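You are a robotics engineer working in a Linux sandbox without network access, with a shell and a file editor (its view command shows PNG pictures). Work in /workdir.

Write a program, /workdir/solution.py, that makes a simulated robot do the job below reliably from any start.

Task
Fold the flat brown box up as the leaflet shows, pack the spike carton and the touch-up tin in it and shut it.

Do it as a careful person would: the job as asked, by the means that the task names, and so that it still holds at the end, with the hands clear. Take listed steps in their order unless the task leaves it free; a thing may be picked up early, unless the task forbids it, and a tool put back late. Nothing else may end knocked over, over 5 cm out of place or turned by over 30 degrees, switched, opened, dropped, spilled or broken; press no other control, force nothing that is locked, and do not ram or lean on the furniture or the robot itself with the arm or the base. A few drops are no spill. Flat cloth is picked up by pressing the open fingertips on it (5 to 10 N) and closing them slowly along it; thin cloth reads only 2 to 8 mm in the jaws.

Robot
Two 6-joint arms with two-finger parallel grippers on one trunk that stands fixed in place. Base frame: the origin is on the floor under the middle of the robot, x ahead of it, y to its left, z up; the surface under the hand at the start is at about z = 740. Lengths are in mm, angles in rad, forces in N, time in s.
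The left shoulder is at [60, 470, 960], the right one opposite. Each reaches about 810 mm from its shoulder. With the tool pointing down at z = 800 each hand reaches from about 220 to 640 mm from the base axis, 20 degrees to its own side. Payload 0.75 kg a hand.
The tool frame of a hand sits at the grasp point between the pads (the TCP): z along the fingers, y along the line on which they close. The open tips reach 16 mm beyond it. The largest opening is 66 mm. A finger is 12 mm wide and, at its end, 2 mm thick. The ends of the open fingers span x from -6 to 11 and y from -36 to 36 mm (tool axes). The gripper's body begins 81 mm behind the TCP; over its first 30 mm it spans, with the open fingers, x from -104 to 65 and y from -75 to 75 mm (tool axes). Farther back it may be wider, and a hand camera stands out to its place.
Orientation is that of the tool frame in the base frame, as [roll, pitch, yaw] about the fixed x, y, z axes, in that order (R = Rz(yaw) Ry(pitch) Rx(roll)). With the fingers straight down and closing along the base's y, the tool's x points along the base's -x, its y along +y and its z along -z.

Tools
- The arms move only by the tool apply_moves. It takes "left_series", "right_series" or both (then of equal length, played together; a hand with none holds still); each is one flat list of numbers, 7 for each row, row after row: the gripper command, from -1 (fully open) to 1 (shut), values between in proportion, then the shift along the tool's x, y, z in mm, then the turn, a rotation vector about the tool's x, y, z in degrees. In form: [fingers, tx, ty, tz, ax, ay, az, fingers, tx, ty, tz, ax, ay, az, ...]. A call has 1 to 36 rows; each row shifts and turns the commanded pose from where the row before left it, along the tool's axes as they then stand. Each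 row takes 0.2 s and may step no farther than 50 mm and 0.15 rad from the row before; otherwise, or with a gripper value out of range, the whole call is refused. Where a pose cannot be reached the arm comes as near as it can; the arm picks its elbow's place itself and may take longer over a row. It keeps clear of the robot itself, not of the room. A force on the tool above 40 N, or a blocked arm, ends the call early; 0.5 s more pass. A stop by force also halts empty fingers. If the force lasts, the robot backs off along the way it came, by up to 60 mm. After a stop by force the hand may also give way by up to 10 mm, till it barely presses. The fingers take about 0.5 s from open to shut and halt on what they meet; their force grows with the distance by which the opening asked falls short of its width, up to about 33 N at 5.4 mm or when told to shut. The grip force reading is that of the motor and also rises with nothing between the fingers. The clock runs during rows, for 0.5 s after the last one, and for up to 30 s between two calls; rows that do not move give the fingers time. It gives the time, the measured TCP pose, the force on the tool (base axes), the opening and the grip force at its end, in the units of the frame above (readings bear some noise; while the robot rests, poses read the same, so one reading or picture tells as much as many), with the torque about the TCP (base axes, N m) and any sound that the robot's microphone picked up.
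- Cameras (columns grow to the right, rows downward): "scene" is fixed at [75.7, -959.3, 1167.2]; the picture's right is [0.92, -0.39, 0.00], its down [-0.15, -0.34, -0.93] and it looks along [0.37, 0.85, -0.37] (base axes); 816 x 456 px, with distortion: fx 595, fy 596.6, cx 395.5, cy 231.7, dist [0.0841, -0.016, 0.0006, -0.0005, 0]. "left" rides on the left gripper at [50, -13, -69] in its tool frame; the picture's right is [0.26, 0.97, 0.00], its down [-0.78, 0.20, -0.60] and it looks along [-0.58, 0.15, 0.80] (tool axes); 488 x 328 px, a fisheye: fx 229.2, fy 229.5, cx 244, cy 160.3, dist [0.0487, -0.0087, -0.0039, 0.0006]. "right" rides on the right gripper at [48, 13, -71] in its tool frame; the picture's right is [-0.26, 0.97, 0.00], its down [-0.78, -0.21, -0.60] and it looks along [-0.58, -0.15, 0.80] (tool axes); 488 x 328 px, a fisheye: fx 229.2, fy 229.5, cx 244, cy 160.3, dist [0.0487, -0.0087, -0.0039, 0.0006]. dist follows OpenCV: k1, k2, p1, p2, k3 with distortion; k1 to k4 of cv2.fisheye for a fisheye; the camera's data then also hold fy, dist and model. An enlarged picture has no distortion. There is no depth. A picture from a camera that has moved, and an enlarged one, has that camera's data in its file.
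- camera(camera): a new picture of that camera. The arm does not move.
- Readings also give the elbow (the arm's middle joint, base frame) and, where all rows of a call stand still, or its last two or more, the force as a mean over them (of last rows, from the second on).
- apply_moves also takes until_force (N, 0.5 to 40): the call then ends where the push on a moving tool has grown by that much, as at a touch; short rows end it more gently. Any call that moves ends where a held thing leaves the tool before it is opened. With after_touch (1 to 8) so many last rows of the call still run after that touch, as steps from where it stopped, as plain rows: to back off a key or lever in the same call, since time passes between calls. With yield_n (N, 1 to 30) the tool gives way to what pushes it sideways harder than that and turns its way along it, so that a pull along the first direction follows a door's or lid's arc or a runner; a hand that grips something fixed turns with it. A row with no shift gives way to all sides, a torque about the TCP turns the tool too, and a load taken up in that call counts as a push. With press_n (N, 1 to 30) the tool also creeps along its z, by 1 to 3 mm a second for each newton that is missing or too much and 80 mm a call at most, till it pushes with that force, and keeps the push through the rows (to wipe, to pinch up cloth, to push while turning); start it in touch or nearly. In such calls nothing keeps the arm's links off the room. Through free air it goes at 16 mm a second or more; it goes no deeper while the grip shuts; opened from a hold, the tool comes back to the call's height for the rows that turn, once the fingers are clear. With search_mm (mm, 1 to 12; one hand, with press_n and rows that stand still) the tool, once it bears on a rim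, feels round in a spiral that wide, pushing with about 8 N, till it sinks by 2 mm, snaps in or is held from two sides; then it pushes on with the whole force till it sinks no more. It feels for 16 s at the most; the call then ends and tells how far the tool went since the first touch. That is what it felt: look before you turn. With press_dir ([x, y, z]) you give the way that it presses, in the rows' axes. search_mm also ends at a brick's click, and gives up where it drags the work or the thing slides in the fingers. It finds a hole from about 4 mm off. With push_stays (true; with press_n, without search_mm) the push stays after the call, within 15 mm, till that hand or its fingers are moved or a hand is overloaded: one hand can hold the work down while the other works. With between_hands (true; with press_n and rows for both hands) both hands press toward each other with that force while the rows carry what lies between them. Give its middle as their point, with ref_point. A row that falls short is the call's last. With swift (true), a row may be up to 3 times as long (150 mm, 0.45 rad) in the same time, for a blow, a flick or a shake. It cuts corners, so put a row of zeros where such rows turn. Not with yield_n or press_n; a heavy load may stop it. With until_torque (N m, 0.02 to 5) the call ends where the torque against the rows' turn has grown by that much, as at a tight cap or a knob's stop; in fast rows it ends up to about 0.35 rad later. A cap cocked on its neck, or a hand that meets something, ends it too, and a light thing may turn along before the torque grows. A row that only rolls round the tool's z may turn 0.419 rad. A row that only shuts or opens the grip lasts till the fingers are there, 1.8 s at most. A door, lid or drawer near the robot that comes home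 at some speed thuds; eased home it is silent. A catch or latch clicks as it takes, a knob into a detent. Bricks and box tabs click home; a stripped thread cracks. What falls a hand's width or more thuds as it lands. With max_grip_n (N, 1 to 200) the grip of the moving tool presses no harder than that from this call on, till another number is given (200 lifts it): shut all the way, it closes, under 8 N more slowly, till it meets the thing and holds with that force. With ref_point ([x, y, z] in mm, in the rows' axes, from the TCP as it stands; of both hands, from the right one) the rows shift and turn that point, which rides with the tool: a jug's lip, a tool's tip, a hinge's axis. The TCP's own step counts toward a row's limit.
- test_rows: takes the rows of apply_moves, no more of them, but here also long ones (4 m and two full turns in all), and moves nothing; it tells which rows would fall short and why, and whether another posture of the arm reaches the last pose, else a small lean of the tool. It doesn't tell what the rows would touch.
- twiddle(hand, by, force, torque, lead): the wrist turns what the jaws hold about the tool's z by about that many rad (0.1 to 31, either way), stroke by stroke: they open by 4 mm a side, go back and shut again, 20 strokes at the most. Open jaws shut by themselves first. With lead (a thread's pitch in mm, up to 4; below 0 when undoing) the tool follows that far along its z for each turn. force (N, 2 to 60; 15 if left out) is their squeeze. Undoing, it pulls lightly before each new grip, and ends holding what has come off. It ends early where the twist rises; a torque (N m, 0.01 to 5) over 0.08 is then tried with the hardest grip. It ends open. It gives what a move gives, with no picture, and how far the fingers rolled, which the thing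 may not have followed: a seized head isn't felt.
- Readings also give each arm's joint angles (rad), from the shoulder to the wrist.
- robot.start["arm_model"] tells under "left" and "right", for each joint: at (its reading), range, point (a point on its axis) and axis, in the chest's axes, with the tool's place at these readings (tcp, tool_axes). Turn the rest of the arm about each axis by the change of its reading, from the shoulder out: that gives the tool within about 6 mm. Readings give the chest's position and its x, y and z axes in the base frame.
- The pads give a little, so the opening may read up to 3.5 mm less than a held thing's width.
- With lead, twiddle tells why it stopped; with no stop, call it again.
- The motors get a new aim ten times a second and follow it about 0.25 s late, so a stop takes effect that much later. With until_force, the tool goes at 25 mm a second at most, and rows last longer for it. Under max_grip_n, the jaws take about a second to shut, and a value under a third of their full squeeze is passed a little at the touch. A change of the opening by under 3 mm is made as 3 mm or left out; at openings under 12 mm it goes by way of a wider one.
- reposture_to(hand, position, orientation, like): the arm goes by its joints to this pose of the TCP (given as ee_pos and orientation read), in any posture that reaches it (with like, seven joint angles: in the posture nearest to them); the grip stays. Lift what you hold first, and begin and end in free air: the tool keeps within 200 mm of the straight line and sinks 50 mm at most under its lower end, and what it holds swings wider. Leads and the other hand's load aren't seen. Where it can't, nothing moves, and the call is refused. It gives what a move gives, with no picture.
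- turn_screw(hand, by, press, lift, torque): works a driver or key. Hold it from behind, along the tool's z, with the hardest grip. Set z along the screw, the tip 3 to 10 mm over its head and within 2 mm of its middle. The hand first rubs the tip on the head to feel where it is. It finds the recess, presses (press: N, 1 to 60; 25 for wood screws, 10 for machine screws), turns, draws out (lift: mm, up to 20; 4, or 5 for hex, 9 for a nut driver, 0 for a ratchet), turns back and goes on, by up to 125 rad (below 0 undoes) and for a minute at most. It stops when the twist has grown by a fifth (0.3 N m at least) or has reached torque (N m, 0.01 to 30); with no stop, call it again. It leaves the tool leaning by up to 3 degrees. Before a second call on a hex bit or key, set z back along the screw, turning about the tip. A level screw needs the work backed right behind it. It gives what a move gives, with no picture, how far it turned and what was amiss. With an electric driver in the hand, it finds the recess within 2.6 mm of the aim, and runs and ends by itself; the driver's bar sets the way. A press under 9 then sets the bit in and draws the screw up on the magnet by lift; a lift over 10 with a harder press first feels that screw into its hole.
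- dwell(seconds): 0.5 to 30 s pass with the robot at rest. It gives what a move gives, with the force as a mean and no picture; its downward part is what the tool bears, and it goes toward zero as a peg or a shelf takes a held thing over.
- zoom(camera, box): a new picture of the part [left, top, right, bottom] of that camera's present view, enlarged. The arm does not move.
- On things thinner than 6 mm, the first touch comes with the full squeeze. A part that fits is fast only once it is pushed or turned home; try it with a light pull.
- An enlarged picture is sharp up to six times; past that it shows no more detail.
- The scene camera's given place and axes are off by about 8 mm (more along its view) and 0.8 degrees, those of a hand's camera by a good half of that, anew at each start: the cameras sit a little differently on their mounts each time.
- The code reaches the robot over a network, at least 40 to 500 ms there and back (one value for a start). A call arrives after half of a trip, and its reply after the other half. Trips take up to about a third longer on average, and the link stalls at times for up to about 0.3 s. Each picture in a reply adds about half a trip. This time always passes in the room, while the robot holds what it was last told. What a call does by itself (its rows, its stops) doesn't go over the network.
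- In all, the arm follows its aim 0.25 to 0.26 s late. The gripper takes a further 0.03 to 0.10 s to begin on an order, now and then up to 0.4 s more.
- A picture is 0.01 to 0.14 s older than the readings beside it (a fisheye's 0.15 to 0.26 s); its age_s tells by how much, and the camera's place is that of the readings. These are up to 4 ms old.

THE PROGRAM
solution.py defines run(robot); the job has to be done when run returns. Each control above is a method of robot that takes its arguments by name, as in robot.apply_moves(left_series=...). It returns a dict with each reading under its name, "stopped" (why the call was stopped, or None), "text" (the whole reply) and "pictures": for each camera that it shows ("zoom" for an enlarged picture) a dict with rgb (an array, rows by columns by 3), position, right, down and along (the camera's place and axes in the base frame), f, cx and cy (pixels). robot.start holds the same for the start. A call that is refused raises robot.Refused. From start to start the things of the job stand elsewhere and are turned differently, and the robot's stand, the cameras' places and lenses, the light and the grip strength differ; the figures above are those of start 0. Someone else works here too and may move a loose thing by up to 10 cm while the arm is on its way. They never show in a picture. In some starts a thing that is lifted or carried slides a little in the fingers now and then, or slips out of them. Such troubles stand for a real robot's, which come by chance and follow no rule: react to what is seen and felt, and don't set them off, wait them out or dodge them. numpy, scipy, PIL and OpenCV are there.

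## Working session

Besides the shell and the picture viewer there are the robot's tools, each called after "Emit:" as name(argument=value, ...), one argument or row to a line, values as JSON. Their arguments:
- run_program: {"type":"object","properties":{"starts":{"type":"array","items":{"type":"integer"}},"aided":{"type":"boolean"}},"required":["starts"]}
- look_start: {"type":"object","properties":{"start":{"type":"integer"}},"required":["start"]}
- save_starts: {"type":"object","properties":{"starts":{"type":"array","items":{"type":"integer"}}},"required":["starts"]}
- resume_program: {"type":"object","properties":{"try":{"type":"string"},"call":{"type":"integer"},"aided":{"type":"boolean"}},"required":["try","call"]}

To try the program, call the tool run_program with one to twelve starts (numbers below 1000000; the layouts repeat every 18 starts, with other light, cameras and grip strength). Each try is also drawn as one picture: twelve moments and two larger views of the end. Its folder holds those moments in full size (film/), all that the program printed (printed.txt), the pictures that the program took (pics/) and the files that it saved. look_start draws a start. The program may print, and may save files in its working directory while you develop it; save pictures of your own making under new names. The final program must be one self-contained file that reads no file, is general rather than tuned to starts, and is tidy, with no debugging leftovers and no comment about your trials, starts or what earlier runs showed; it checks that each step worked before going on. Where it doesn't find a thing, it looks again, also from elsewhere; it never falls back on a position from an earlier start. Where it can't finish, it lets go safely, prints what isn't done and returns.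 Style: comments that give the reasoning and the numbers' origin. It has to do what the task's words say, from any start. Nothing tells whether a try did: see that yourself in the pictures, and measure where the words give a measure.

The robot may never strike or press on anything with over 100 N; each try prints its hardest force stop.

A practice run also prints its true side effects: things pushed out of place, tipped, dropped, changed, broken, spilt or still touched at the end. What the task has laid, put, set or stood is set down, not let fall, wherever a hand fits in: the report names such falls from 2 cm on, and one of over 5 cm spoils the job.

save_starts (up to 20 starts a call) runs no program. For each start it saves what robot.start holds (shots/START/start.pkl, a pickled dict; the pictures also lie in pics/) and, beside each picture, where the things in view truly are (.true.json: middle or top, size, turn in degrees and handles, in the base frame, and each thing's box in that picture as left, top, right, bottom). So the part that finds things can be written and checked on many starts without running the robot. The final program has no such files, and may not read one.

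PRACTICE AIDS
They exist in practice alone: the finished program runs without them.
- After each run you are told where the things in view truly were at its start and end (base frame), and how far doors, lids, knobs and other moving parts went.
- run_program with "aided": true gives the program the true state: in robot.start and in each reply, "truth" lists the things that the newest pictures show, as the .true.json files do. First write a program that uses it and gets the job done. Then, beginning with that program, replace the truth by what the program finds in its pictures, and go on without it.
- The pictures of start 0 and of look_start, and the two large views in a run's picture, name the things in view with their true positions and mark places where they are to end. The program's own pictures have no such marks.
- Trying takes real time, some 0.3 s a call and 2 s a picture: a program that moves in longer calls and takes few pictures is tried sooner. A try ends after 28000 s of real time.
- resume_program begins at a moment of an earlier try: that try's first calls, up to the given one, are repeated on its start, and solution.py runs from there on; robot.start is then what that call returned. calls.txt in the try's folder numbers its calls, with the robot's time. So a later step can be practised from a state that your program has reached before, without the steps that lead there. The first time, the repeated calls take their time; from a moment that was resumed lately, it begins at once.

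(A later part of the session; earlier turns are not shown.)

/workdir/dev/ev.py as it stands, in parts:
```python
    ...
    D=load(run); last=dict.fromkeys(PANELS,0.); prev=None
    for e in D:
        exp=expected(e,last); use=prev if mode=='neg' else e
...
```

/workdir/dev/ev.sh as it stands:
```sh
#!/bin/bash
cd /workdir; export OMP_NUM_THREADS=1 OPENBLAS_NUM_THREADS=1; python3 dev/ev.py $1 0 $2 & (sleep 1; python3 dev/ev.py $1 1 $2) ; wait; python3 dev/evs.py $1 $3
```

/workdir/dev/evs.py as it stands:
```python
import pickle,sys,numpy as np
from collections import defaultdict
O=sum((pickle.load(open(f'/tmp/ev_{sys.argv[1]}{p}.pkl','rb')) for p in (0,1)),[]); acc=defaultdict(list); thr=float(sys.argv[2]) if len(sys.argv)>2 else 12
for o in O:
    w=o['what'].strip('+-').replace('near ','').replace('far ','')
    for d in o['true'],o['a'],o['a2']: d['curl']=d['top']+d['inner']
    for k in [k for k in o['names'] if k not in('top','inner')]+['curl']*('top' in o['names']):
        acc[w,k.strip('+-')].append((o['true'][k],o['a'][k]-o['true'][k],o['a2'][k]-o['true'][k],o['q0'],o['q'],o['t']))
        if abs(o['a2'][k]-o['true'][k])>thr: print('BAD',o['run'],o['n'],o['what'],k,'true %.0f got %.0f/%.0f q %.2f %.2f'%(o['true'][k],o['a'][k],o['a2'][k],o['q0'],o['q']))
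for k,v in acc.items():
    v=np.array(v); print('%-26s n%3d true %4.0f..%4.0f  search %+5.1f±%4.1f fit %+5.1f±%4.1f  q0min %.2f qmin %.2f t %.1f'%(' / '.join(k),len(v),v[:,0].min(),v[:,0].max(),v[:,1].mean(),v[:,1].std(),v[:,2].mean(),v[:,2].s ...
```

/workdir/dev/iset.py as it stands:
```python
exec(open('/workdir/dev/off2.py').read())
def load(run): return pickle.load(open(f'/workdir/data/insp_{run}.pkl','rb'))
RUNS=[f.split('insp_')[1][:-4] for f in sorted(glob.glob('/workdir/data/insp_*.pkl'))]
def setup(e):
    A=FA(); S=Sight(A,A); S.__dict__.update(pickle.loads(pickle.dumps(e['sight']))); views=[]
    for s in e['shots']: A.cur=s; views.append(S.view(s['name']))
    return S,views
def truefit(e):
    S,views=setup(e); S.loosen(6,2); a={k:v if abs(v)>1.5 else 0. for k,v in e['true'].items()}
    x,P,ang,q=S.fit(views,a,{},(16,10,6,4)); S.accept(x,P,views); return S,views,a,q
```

View /tmp/m.png

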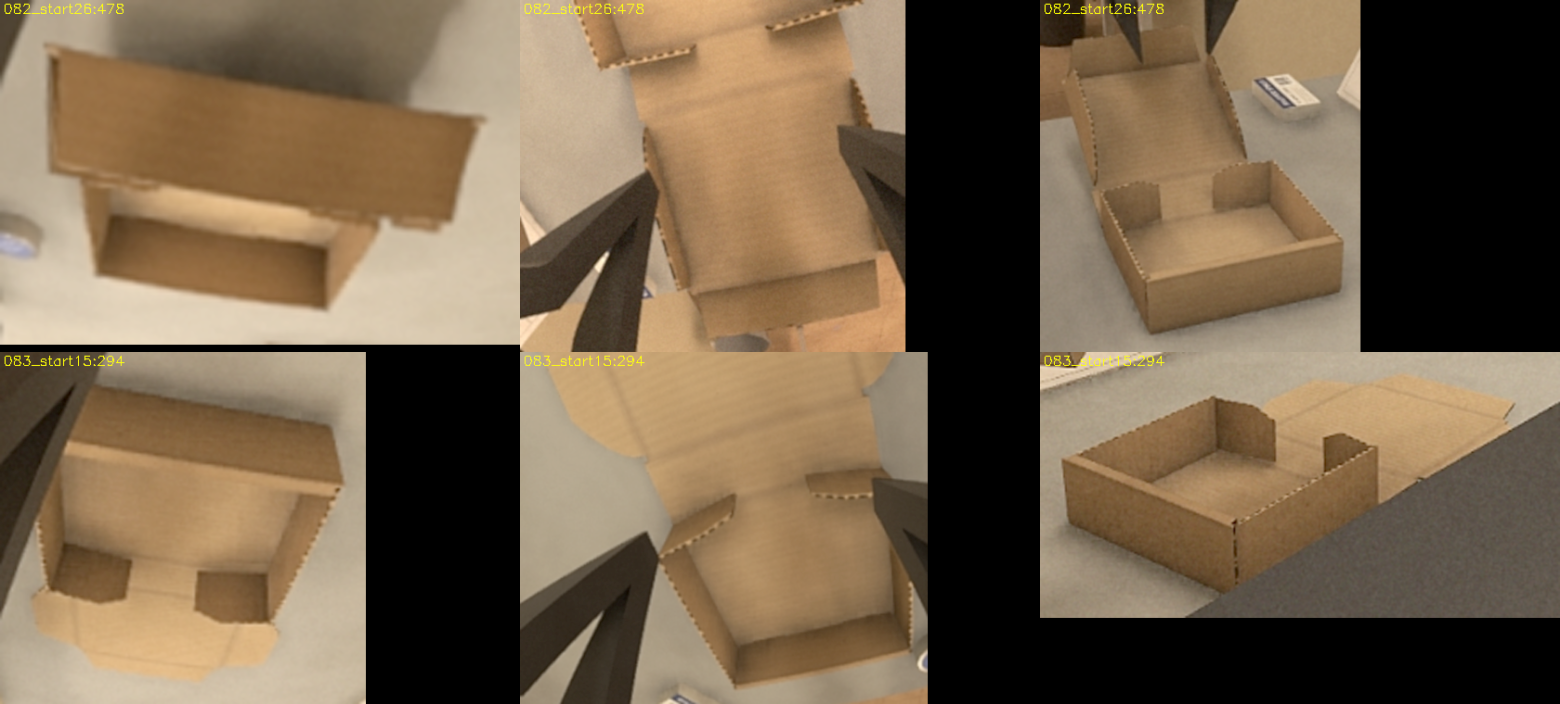

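```bash
cd /workdir && sed -i "s/^    for e in D:/    for e in D:\n        e['true']={**dict.fromkeys(PANELS,0.),**e['true']}/" dev/ev.py && (dev/ev.sh neg 8 9 > /tmp/neg.txt 2>&1; dev/ev.sh bef 8 9 > /tmp/bef.txt 2>&1 &) ; cat /tmp/neg.txt | cut -c1-120; cat src/f_plan.py
```

```text
BAD 082_start19 434 tabs again curl true 179 got 188/189 q 0.99 0.99
BAD 082_start28 521 lid shut flap true 63 got 86/85 q 0.75 0.97
BAD 082_start34 52 near side side- true 0 got 21/20 q 0.28 0.37
BAD 082_start34 52 near side front ear- true 0 got 132/132 q 0.28 0.37
BAD 083_start12 420 tabs again curl true 179 got 168/167 q 1.00 1.00
BAD 083_start12 435 lid shut flap true 62 got 108/110 q 0.75 0.99
BAD 083_start16 52 near side front ear- true 0 got 132/132 q 0.24 0.27
BAD 083_start16 52 near side back ear- true 0 got 12/12 q 0.24 0.27
BAD 083_start18 433 tabs again curl true 179 got 168/167 q 1.00 1.00
BAD 083_start18 448 lid shut flap true 63 got 108/106 q 0.69 0.99
BAD 083_start21 419 lid shut flap true 65 got 108/108 q 0.66 0.96
BAD 082_start26 478 tabs again curl true 179 got 147/148 q 0.99 0.99
BAD 082_start31 85 near side front ear+ true 0 got -60/-60 q 0.15 0.21
BAD 082_start31 85 near side back ear+ true 0 got -22/-19 q 0.15 0.21
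BAD 082_start31 496 lid shut flap true 64 got 102/102 q 0.72 1.00
BAD 083_start15 367 wing+ wing+ true 0 got 16/19 q 0.77 0.95
BAD 083_start15 458 tabs again curl true 179 got 172/169 q 1.00 1.00
BAD 083_start17 467 tabs again curl true 179 got 170/170 q 1.00 1.00
BAD 083_start17 482 lid shut flap true 62 got 108/108 q 0.59 1.00
BAD 083_start2 437 tabs again curl true 179 got 188/189 q 0.99 0.99
BAD 083_start6 242 tabs curl true 179 got 188/192 q 0.97 0.98
BAD 083_start6 406 tabs again curl true 179 got 188/188 q 1.00 1.00
side / side                n 27 true   -0..   0  search  +1.0± 3.9 fit  +1.0± 3.8  q0min 0.15 qmin 0.21 t 1.9
side / front ear           n 27 true    0..   0  search  +7.4±37.0 fit  +7.4±37.0  q0min 0.15 qmin 0.21 t 1.9
side / back ear            n 27 true    0..   0  search  +0.7± 5.1 fit  +0.6± 4.5  q0min 0.15 qmin 0.21 t 1.9
back ear / back ear        n 30 true  -44.. -36  search  -0.6± 1.2 fit  -0.3± 0.9  q0min 0.79 qmin 0.85 t 1.5
back ear / side            n 30 true   91..  95  search  +0.3± 1.1 fit  +0.4± 0.4  q0min 0.79 qmin 0.85 t 1.5
front ear / front ear      n 30 true  -43.. -36  search  -0.6± 1.1 fit  -0.4± 0.5  q0min 0.84 qmin 0.92 t 1.5
front ear / side           n 30 true   87..  92  search  +1.1± 0.8 fit  +0.7± 0.3  q0min 0.84 qmin 0.92 t 1.5
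front bent / front         n 15 true    0..   1  search  +0.7± 0.9 fit  +0.7± 0.9  q0min 0.88 qmin 0.90 t 1.7
front bent / curl          n 15 true   -0..   1  search  -0.2± 0.4 fit  -0.2± 0.4  q0min 0.88 qmin 0.90 t 1.7
front wall / front         n 15 true   20..  23  search  +1.1± 0.8 fit  +1.3± 0.8  q0min 0.66 qmin 0.96 t 1.7
front wall / curl          n 15 true    3..   3  search  -2.2± 0.7 fit  -2.2± 0.7  q0min 0.66 qmin 0.96 t 1.7
tabs / curl                n 15 true  179.. 179  search  +0.5± 2.7 fit  +0.4± 3.5  q0min 0.93 qmin 0.94 t 1.0
back wall / floor          n 15 true    0..   0  search  +0.0± 0.0 fit  +0.0± 0.0  q0min 0.30 qmin 0.96 t 3.0
back wall / back           n 15 true   -0..  -0  search  +0.0± 0.0 fit  +0.0± 0.0  q0min 0.30 qmin 0.96 t 3.0
wing / wing                n 30 true    0..   1  search  +0.1± 2.9 fit  +0.2± 3.4  q0min 0.71 qmin 0.95 t 0.8
flap / flap                n 15 true    0..   1  search  +3.9± 1.9 fit  +1.5± 1.6  q0min 0.75 qmin 0.96 t 0.8
lid up / floor             n 14 true   32..  37  search  -6.5± 5.5 fit  -0.5± 0.7  q0min 0.10 qmin 0.97 t 3.9
lid up / back              n 14 true   -0..   1  search  -0.2± 0.2 fit  -0.2± 0.2  q0min 0.10 qmin 0.97 t 3.9
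tabs again / curl          n 15 true  179.. 179  search  -4.5±10.1 fit  -4.6±10.4  q0min 0.99 qmin 0.99 t 1.3
lid shut / back            n 12 true   29..  34  search  -1.2± 0.6 fit  -0.9± 0.6  q0min 0.59 qmin 0.96 t 3.3
lid shut / lid             n 12 true   -1..  -0  search  +1.4± 0.7 fit  +1.4± 0.7  q0min 0.59 qmin 0.96 t 3.3
lid shut / flap            n 12 true   61..  65  search +19.5±21.5 fit +19.4±21.7  q0min 0.59 qmin 0.96 t 3.3

# ---------------------------------------------------------------- choosing poses
# A margin is roughly the mm left to the nearest limit of an arm or to the nearest thing in its way.

AMPLE = 35.0                    # more margin than this is no better
# The hand as balls (x, y, z, radius; tool frame), from the given spans and from pictures of the other hand.
FINGER_BALLS = np.array([(2, 2, 12, 5), (2, 4, 2, 7), (1, 8, -12, 10), (7, 13, -32, 12), (-7, 13, -32, 12),
                         (14, 15, -55, 14), (-14, 15, -55, 14), (16, 18, -75, 16), (-16, 18, -75, 16)], float)
BODY_BALLS = np.array([(x, y, -97, 18) for x in (-12, 12) for y in (-58, -30, 0, 30, 58)]
                      + [(56, 0, -74, 24), (40, 0, -100, 22), (-80, 0, -112, 30), (-50, 0, -115, 28),
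                         (0, 0, -130, 44), (0, 0, -165, 42), (0, 0, -200, 44)], float)
TIPS, FINGERS = 4, 18           # how many of the first balls are the fingertips, and the fingers
ALL_LEANS = [(0, 0)] + [(tilt, azimuth) for tilt in (12, 24, 36, 44) for azimuth in range(0, 360, 30)]


def body(hand, T, opening):
    """Balls around the hand and the forearm (base frame), for one pose or an array of them."""
    finger = FINGER_BALLS + [0, opening / 2, 0, 0]
    balls = np.vstack([np.stack([finger, finger * [1, -1, 1, 1]], 1).reshape(-1, 4), BODY_BALLS])
    centres = balls[:, :3] @ np.swapaxes(T[..., :3, :3], -1, -2) + T[..., None, :3, 3]
    azimuth, up, bend = np.radians(joints(hand, T)[:3])
    forearm = centres[..., -1:, :] - np.array([[50], [100], [150], [200]]) * bearing(azimuth, up - bend)[..., None, :]
    centres = np.concatenate([centres, forearm], -2)
    return np.concatenate([centres, np.broadcast_to(np.r_[balls[:, 3], [36] * 4][:, None], (*centres.shape[:-1], 1))], -1)


def gap(balls, others):
    """Least distance of each set of balls from other balls, or from points."""
    if not len(others):
        return np.full(balls.shape[:-2], 99.0)
    d = cdist(balls[..., :3].reshape(-1, 3), others[:, :3]) - (others[:, 3] if others.shape[1] > 3 else 0)
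    return (d.min(1).reshape(balls.shape[:-1]) - balls[..., 3]).min(-1)


def room(balls):
    """Clearance from the bench (but for the fingers), the robot's base plate and the leaflet, which leans back."""
    x, _, z, r = np.moveaxis(balls, -1, 0)
    plate = np.hypot(np.maximum(x - 177, 0), np.maximum(z - 835, 0)) - r
    return np.minimum((z - r - TABLE)[..., FINGERS:].min(-1), np.minimum(plate, 690 + 0.3 * (z - TABLE) - x - r).min(-1))


def margin(hand, keys, points=(), skip=0):
    """The margin over some (pose, opening) in the base frame, and the balls that they take up."""
    poses = np.array([T for T, _ in keys])
    least = min(ease(hand, poses).min(), AMPLE)
    if least < -15 or np.abs(np.diff(joints(hand, poses)[5])).max(initial=0) > 150:
        return -99.0, None
    balls = np.array([body(hand, T, opening) for T, opening in keys])
    return min(least, room(balls).min(), gap(balls[:, skip:], np.asarray(points)).min()), balls.reshape(-1, 4)


def poker(hand, tips, points, others=None, floor=-15.0, leans=ALL_LEANS, skip=0):
    """The best fixed orientation for a shut hand whose tip has to visit these places (base frame).

    For each place there are the points of card and the other hand's balls to keep clear of."""
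    tips = np.array(tips, float)
    rolls = np.arange(-150, 181, 30)
    plain = np.array([frame(lean(cs(azimuth), tilt), cross(UP, tips[0] - SHOULDER[hand])) for tilt, azimuth in leans])
    R = (plain[:, None] @ np.array([rot(UP, roll) for roll in rolls])).reshape(-1, 3, 3)
    cost = (np.array(leans)[:, :1] / 12 + abs(rolls) / 90).ravel()
    T = np.tile(np.eye(4), (len(R), len(tips), 1, 1))
    T[..., :3, :3], T[..., :3, 3] = R[:, None], tips - TIP * R[:, None, :, 2]
    bound = np.minimum(ease(hand, T).min(1), AMPLE) - cost
    best, order = (floor, None), np.argsort(-bound)
    for some in np.split(order, range(24, len(order), 24)):
        if bound[some[0]] <= best[0]:
            break
        balls = body(hand, T[some], SHUT)
        score = np.minimum(bound[some], room(balls).min(1) - cost[some])
        for k in range(len(tips)):
            if others is not None and score.max() > best[0]:
                score = np.minimum(score, gap(balls[:, k], others[k]) - 10 - cost[some])
            if score.max() > best[0]:
                score = np.minimum(score, gap(balls[:, k, skip:], points[k]) + 12 - cost[some])
        if score.max() > best[0]:
            best = score.max(), R[some[score.argmax()]]
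    return best


def pair(B, options, spots, points, things, force=None):
    """Picks the working hand, its option, and the pose in which the other hand holds the card down.

    options: (cost, key poses with openings, the option), in the box frame B like the holder's spots, the
    points of standing card and the force. Returns the margin and (hand, option, holder's pose)."""
    ranked, points = [], np.vstack([xf(B, points), things])
    for cost, keys, option in options:
        keys = [(B @ T, opening) for T, opening in keys]
        for hand in HANDS:
            m, balls = margin(hand, keys, things)
            if m > -15 and force is not None:
                # The robot calls an arm blocked once it trails its command by about 75 mm.
                m = min(m, 72 - give(hand, keys[0][0], B[:3, :3] @ force))
            ranked.append((m - cost, hand, balls, option))
    best = -15.0, None
    for m, hand, balls, option in sorted(ranked, key=lambda entry: -entry[0])[:8]:
        for cost, spot in spots(option):
            if m > best[0]:
                k, R = poker(OTHER[hand], [xf(B, spot)], [points], [balls], best[0] + cost)
                if R is not None:
                    best = min(m, k - cost), (hand, option, inv(B) @ pose(R, xf(B, spot) - TIP * R[:, 2]))
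    return best


class Across:
    """Poses of an open hand whose outer finger works across a panel's crease.

    along: place along the crease; side: the hand's sideways lean; flip: which way round it is."""

    def __init__(self, name, along, side, flip):
        _, crease, away, outline = PANELS[name]
        self.out, self.side, self.flip, self.level = np.array([*away, 0.0]), side, flip, 0.0
        self.aside = cross(self.out, UP)
        self.origin = np.array([*crease, 0]) + along * self.aside
        self.depth = max((np.array(outline) - crease) @ away)
        # A sideways lean lifts one corner of the fingertip; skewed like this, the low corner meets the edge.
        self.across = self.out + (name != 'front') * np.sign(side) * cs(11)[1] * self.aside

    def __call__(self, out, z, tilt=12, opening=OPEN):
        tip = self.origin + out * self.out + (z + self.level) * UP
        return finger_pose(tip, rot(self.out, self.side) @ lean(-self.out, tilt), self.across, self.flip, opening), opening

    def arc(self, angle, radius, lead=0.0, tilt=12, opening=OPEN):
        return self(radius * cs(angle)[0], radius * cs(angle)[1] + lead, tilt, opening)

    def behind(self, distance, aside=0.0):
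        """A spot on the card on the other side of the crease."""
        return self.origin - distance * self.out + aside * self.aside + CARD * UP


def plan_fold(B, angles, things, name):
    options = []
    for along in (-20, 0, 20) if name.startswith('wing') else (-36, 0, 36):
        for side in (-24, -12, 0, 12, 24):
            for flip in (1, -1):
                at = Across(name, along, side, flip)
                r = at.depth
                keys = [at(r + 10, 0), at(0.6 * r, 0.8 * r), at(-10, 0.8 * r, 22, 45), at(-0.6 * r, 0.4 * r, 30, 25)]
                options.append((abs(side) / 5, keys, at))
    # Farther than 100 mm from the crease, the holder lets the card between them bow up.
    spots = lambda at: [(0, at.behind(80)), (1, at.behind(100)), (3, at.behind(95, 15)), (3, at.behind(95, -15))]
    points = np.vstack([card({**angles, name: angle}) for angle in (90, 135)])
    return pair(B, options, spots, points, things, 15 * at.out)


def plan_ear(B, angles, things, name):
    sx, sy = (1 if name.endswith('+') else -1), (1 if name.startswith('back') else -1)

    def grip(angle, inward, flip):
        """The jaws around the ear, 34 mm from its crease and 24 mm up, with the ear at this angle."""
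        c, s = cs(angle)
        middle = [sx * (HALF_W - inward - 34 * s), sy * (EAR_AT + 34 * c), 24]
        c, s = cs(max(angle, -6))
        return tip_pose(middle, -UP, [flip * sx * c, flip * sy * s, 0])

    options = [(0, [(grip(angle, 0, flip), 20) for angle in (-27, 30, 65, 100, 141)], partial(grip, flip=flip)) for flip in (1, -1)]
    spots = [(0, (-sx * 25, -sy * 40, CARD)), (1, (0, -sy * 55, CARD)), (2, (-sx * 25, -sy * 60, CARD))]
    return pair(B, options, lambda _: spots, card(angles, skip=[name]), things)


def side_grip(sx, y, tilt, flip):
    """The jaws around a standing side, leaning along it."""
    return tip_pose([sx * 85, y, 35], lean([0, 1], tilt), [flip, 0, 0])


def plan_prise(B, angles, things):
    """One hand grips a side; the other works on the front wall's edge near that side, lest the tray twist."""
    hand, best = 'left' if B[1, 1] < 0 else 'right', (-15.0, None)
    for sx in 1, -1:
        ways = [Across('front', -58 * sx, side, flip) for side in (0, -10, 10, -20, 20) for flip in (1, -1)]
        keys = lambda at: [at(114, 3, 36), at(87, 4, 36), at(51, 60, 36)]
        m, front = alone(B, [(abs(at.side) / 4, keys(at), at) for at in ways], np.zeros((0, 3)), things, [hand])
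        if front:
            taken = np.vstack([body(hand, B @ T, opening) for T, opening in keys(front[1])])
            for y, tilt, flip in product((-30, 0), (0, -12, -24, -36), (1, -1)):
                grip = side_grip(sx, y, tilt, flip)
                k, balls = margin(OTHER[hand], [(B @ grip, 40), (B @ rise(grip, 30), 40)], things)
                if k > best[0]:
                    best = max(best, (min(m, k, gap(balls, taken) - 10), (*front, grip)), key=lambda entry: entry[0])
    return best


def plan_front(B, angles, things):
    keys = [(124, 6, 30, 66), (33, 52, 24, 60), (-30, 57, 20, 45),
            (85, 105, 40, 50), (90, 37, 40, 50), (7, 37, 40, 50), (2, 10, 0, 30)]
    ways = [(abs(side) / 4 + abs(along) / 4, Across('front', along, side, flip))
            for along in (-10, 0, 10) for side in (-20, -10, 0, 10, 20) for flip in (1, -1)]
    spots = lambda at: [(0, at.behind(100)), (1, at.behind(100, 30)), (1, at.behind(100, -30))]
    return pair(B, [(cost, [at(*key) for key in keys], at) for cost, at in ways], spots, card({**angles, 'front': 90}), things)


def alone(B, options, points, things, hands=HANDS, skip=TIPS):
    """Picks hand and option, as `pair` does, for work that takes one hand."""
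    best, points = (-15.0, None), np.vstack([xf(B, points), things])
    for cost, keys, option in options:
        for hand in hands:
            m = margin(hand, [(B @ T, opening) for T, opening in keys], points, skip)[0] - cost
            if m > best[0]:
                best = m, (hand, option)
    return best


def from_front(y, z, tilt, swing, flip):
    """A shut hand in the box's middle plane that leans in from the front, swung aside by `swing`."""
    return tip_pose([0, y, z], rot([0, 1, 0], swing) @ lean([0, 1], tilt), [0, flip, 0])


def plan_lock(B, angles, things):
    ways = [(abs(swing) / 2, partial(from_front, tilt=42, swing=swing, flip=flip)) for swing in (0, -10, 10) for flip in (1, -1)]
    return alone(B, [(cost, [(at(-60, 75), SHUT), (at(-60, 45), SHUT)], at) for cost, at in ways], np.zeros((0, 3)), things)


def on_front(tray, out=0.0):
    """A spot on the outside of the front wall, high enough to tip the tray by."""
    return xf(placed({'floor': tray})['floor'], [0, -83 - out, 36])


def plan_tip(B, angles, things):
    hand = 'left' if B[1, 1] < 0 else 'right'
    trays, spot = (0, 45, 90), xf(B, [0, 116, CARD])
    points = [np.vstack([xf(B, card({**angles, 'floor': tray})), things]) for tray in trays]
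    toward = place_of(B)[2] + 90
    leans = lambda azimuth, tilts: [(tilt, azimuth + turn) for tilt in tilts for turn in (-30, -15, 0, 15, 30)]
    tips = [xf(B, on_front(tray)) for tray in trays]
    m, R = poker(hand, tips, points, leans=leans(toward, (38,)), skip=2 * TIPS)
    if R is None:
        return m, None
    balls = np.vstack([body(hand, pose(R, tip - TIP * R[:, 2]), SHUT) for tip in tips])
    k, holder = poker(OTHER[hand], [spot], [np.vstack(points)], [balls], leans=leans(toward + 180, (24, 36, 44)))
    return min(m, k), None if holder is None else (hand, B[:3, :3].T @ R, inv(B) @ pose(holder, spot - TIP * holder[:, 2]))


def plan_lower(B, angles, things, change):
    options = []
    for sx, flip, tilt in product((1, -1), (1, -1), (0, 18)):
        grip = side_grip(sx, -30, tilt, flip)
        poses = placed(angles)['floor'] @ grip, grip, change @ grip
        options.append((0, [(T, 40) for T in poses], grip))
    return alone(B, options, np.zeros((0, 3)), things)


def on_lid(back, lid, radius):
    """A spot on the outside of the lid, this far from its crease."""
    return xf(placed({'back': back, 'lid': lid})['lid'], [0, LID_AT + radius, -1])


def on_flap(lid, flap):
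    """The middle of the flap's outside, with the back wall upright."""
    return xf(placed({'back': 90, 'lid': lid, 'flap': flap})['flap'], [0, FLAP_AT + 25, -1])


def fork(spot, aside, flip):
    """An open hand behind the box: one fingertip on the lid, the other lower, where the back wall will be."""
    return finger_pose(spot + [aside, 0, 0], lean([0, -1], 38), [0, -1, 0], flip)


def plan_shut(B, angles, things):
    hand, nothing = 'left' if B[1, 1] < 0 else 'right', np.zeros((0, 3))
    spots = [on_lid(angles['back'], 0, 135) + [0, 30, -20], on_lid(74, 9, 120), on_lid(90, 16, 65), on_lid(90, 90, 50)]
    forks = [(abs(aside) / 10, partial(fork, aside=aside, flip=flip)) for aside in (0, -25, 25) for flip in (1, -1)]
    m, rear = alone(B, [(cost, [(at(spot), OPEN) for spot in spots], at) for cost, at in forks], nothing, things, [OTHER[hand]])
    keys = [(-86, 42, 45), (-112, 122, 45), (-60, 62, 45), (-47, 110, 20), (-47, 50, 20)]
    bars = [partial(from_front, swing=0, flip=flip) for flip in (1, -1)]
    k, front = alone(B, [(0, [(at(*key), SHUT) for key in keys], at) for at in bars], nothing, things, [hand])
    return min(m, k), rear and front and (*rear, front[1])
```

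```bash
cd /workdir; wc -l src/*.py dev/*.py dev/*.sh | tail -80; cat /tmp/bef.txt | tail -60
```

```text
   111 src/a_maths.py
    85 src/b_arm.py
   136 src/c_motion.py
   100 src/d_blank.py
   113 src/e_vision.py
   264 src/f_plan.py
   128 src/g_sight.py
   108 src/g_sight2.py
    97 src/h_items.py
   151 src/i_plan2.py
   262 src/j_worker.py
   275 src/k_job.py
    37 src/l_run.py
   152 dev/arms.py
   124 dev/arms_old.py
    61 dev/base.py
    19 dev/bm.py
    34 dev/dry.py
    62 dev/dry2.py
    11 dev/e1.py
    20 dev/e10.py
    51 dev/e11.py
    36 dev/e12.py
    13 dev/e13.py
    42 dev/e14.py
    36 dev/e15.py
    11 dev/e16.py
    15 dev/e17.py
    13 dev/e18.py
    33 dev/e19.py
    21 dev/e2.py
     3 dev/e20.py
    13 dev/e21.py
    15 dev/e22.py
    36 dev/e23.py
    30 dev/e24.py
    31 dev/e25.py
     9 dev/e26.py
    22 dev/e27.py
    42 dev/e28.py
    29 dev/e29.py
    16 dev/e3.py
    29 dev/e30.py
    19 dev/e31.py
    19 dev/e4.py
     7 dev/e5.py
    18 dev/e6.py
    16 dev/e7.py
    22 dev/e8.py
    24 dev/e9.py
     4 dev/ed.py
    28 dev/ev.py
    11 dev/evs.py
    72 dev/geo.py
    10 dev/iset.py
    10 dev/iv.py
   277 dev/job.py
   244 dev/job_old.py
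     6 dev/lib.py
    16 dev/mkset.py
    15 dev/mont.py
     4 dev/off.py
    20 dev/off2.py
    22 dev/plan.py
    10 dev/rc.py
    11 dev/rec.py
    31 dev/vlib.py
    11 dev/vw.py
    20 dev/x1.py
     7 dev/x2.py
    69 dev/x3.py
    41 dev/z_dev.py
     2 dev/dry.sh
     2 dev/ev.sh
     5 dev/last.sh
     3 dev/lg.sh
     3 dev/mk.sh
     2 dev/show.sh
     3 dev/sum.sh
  3980 total
```

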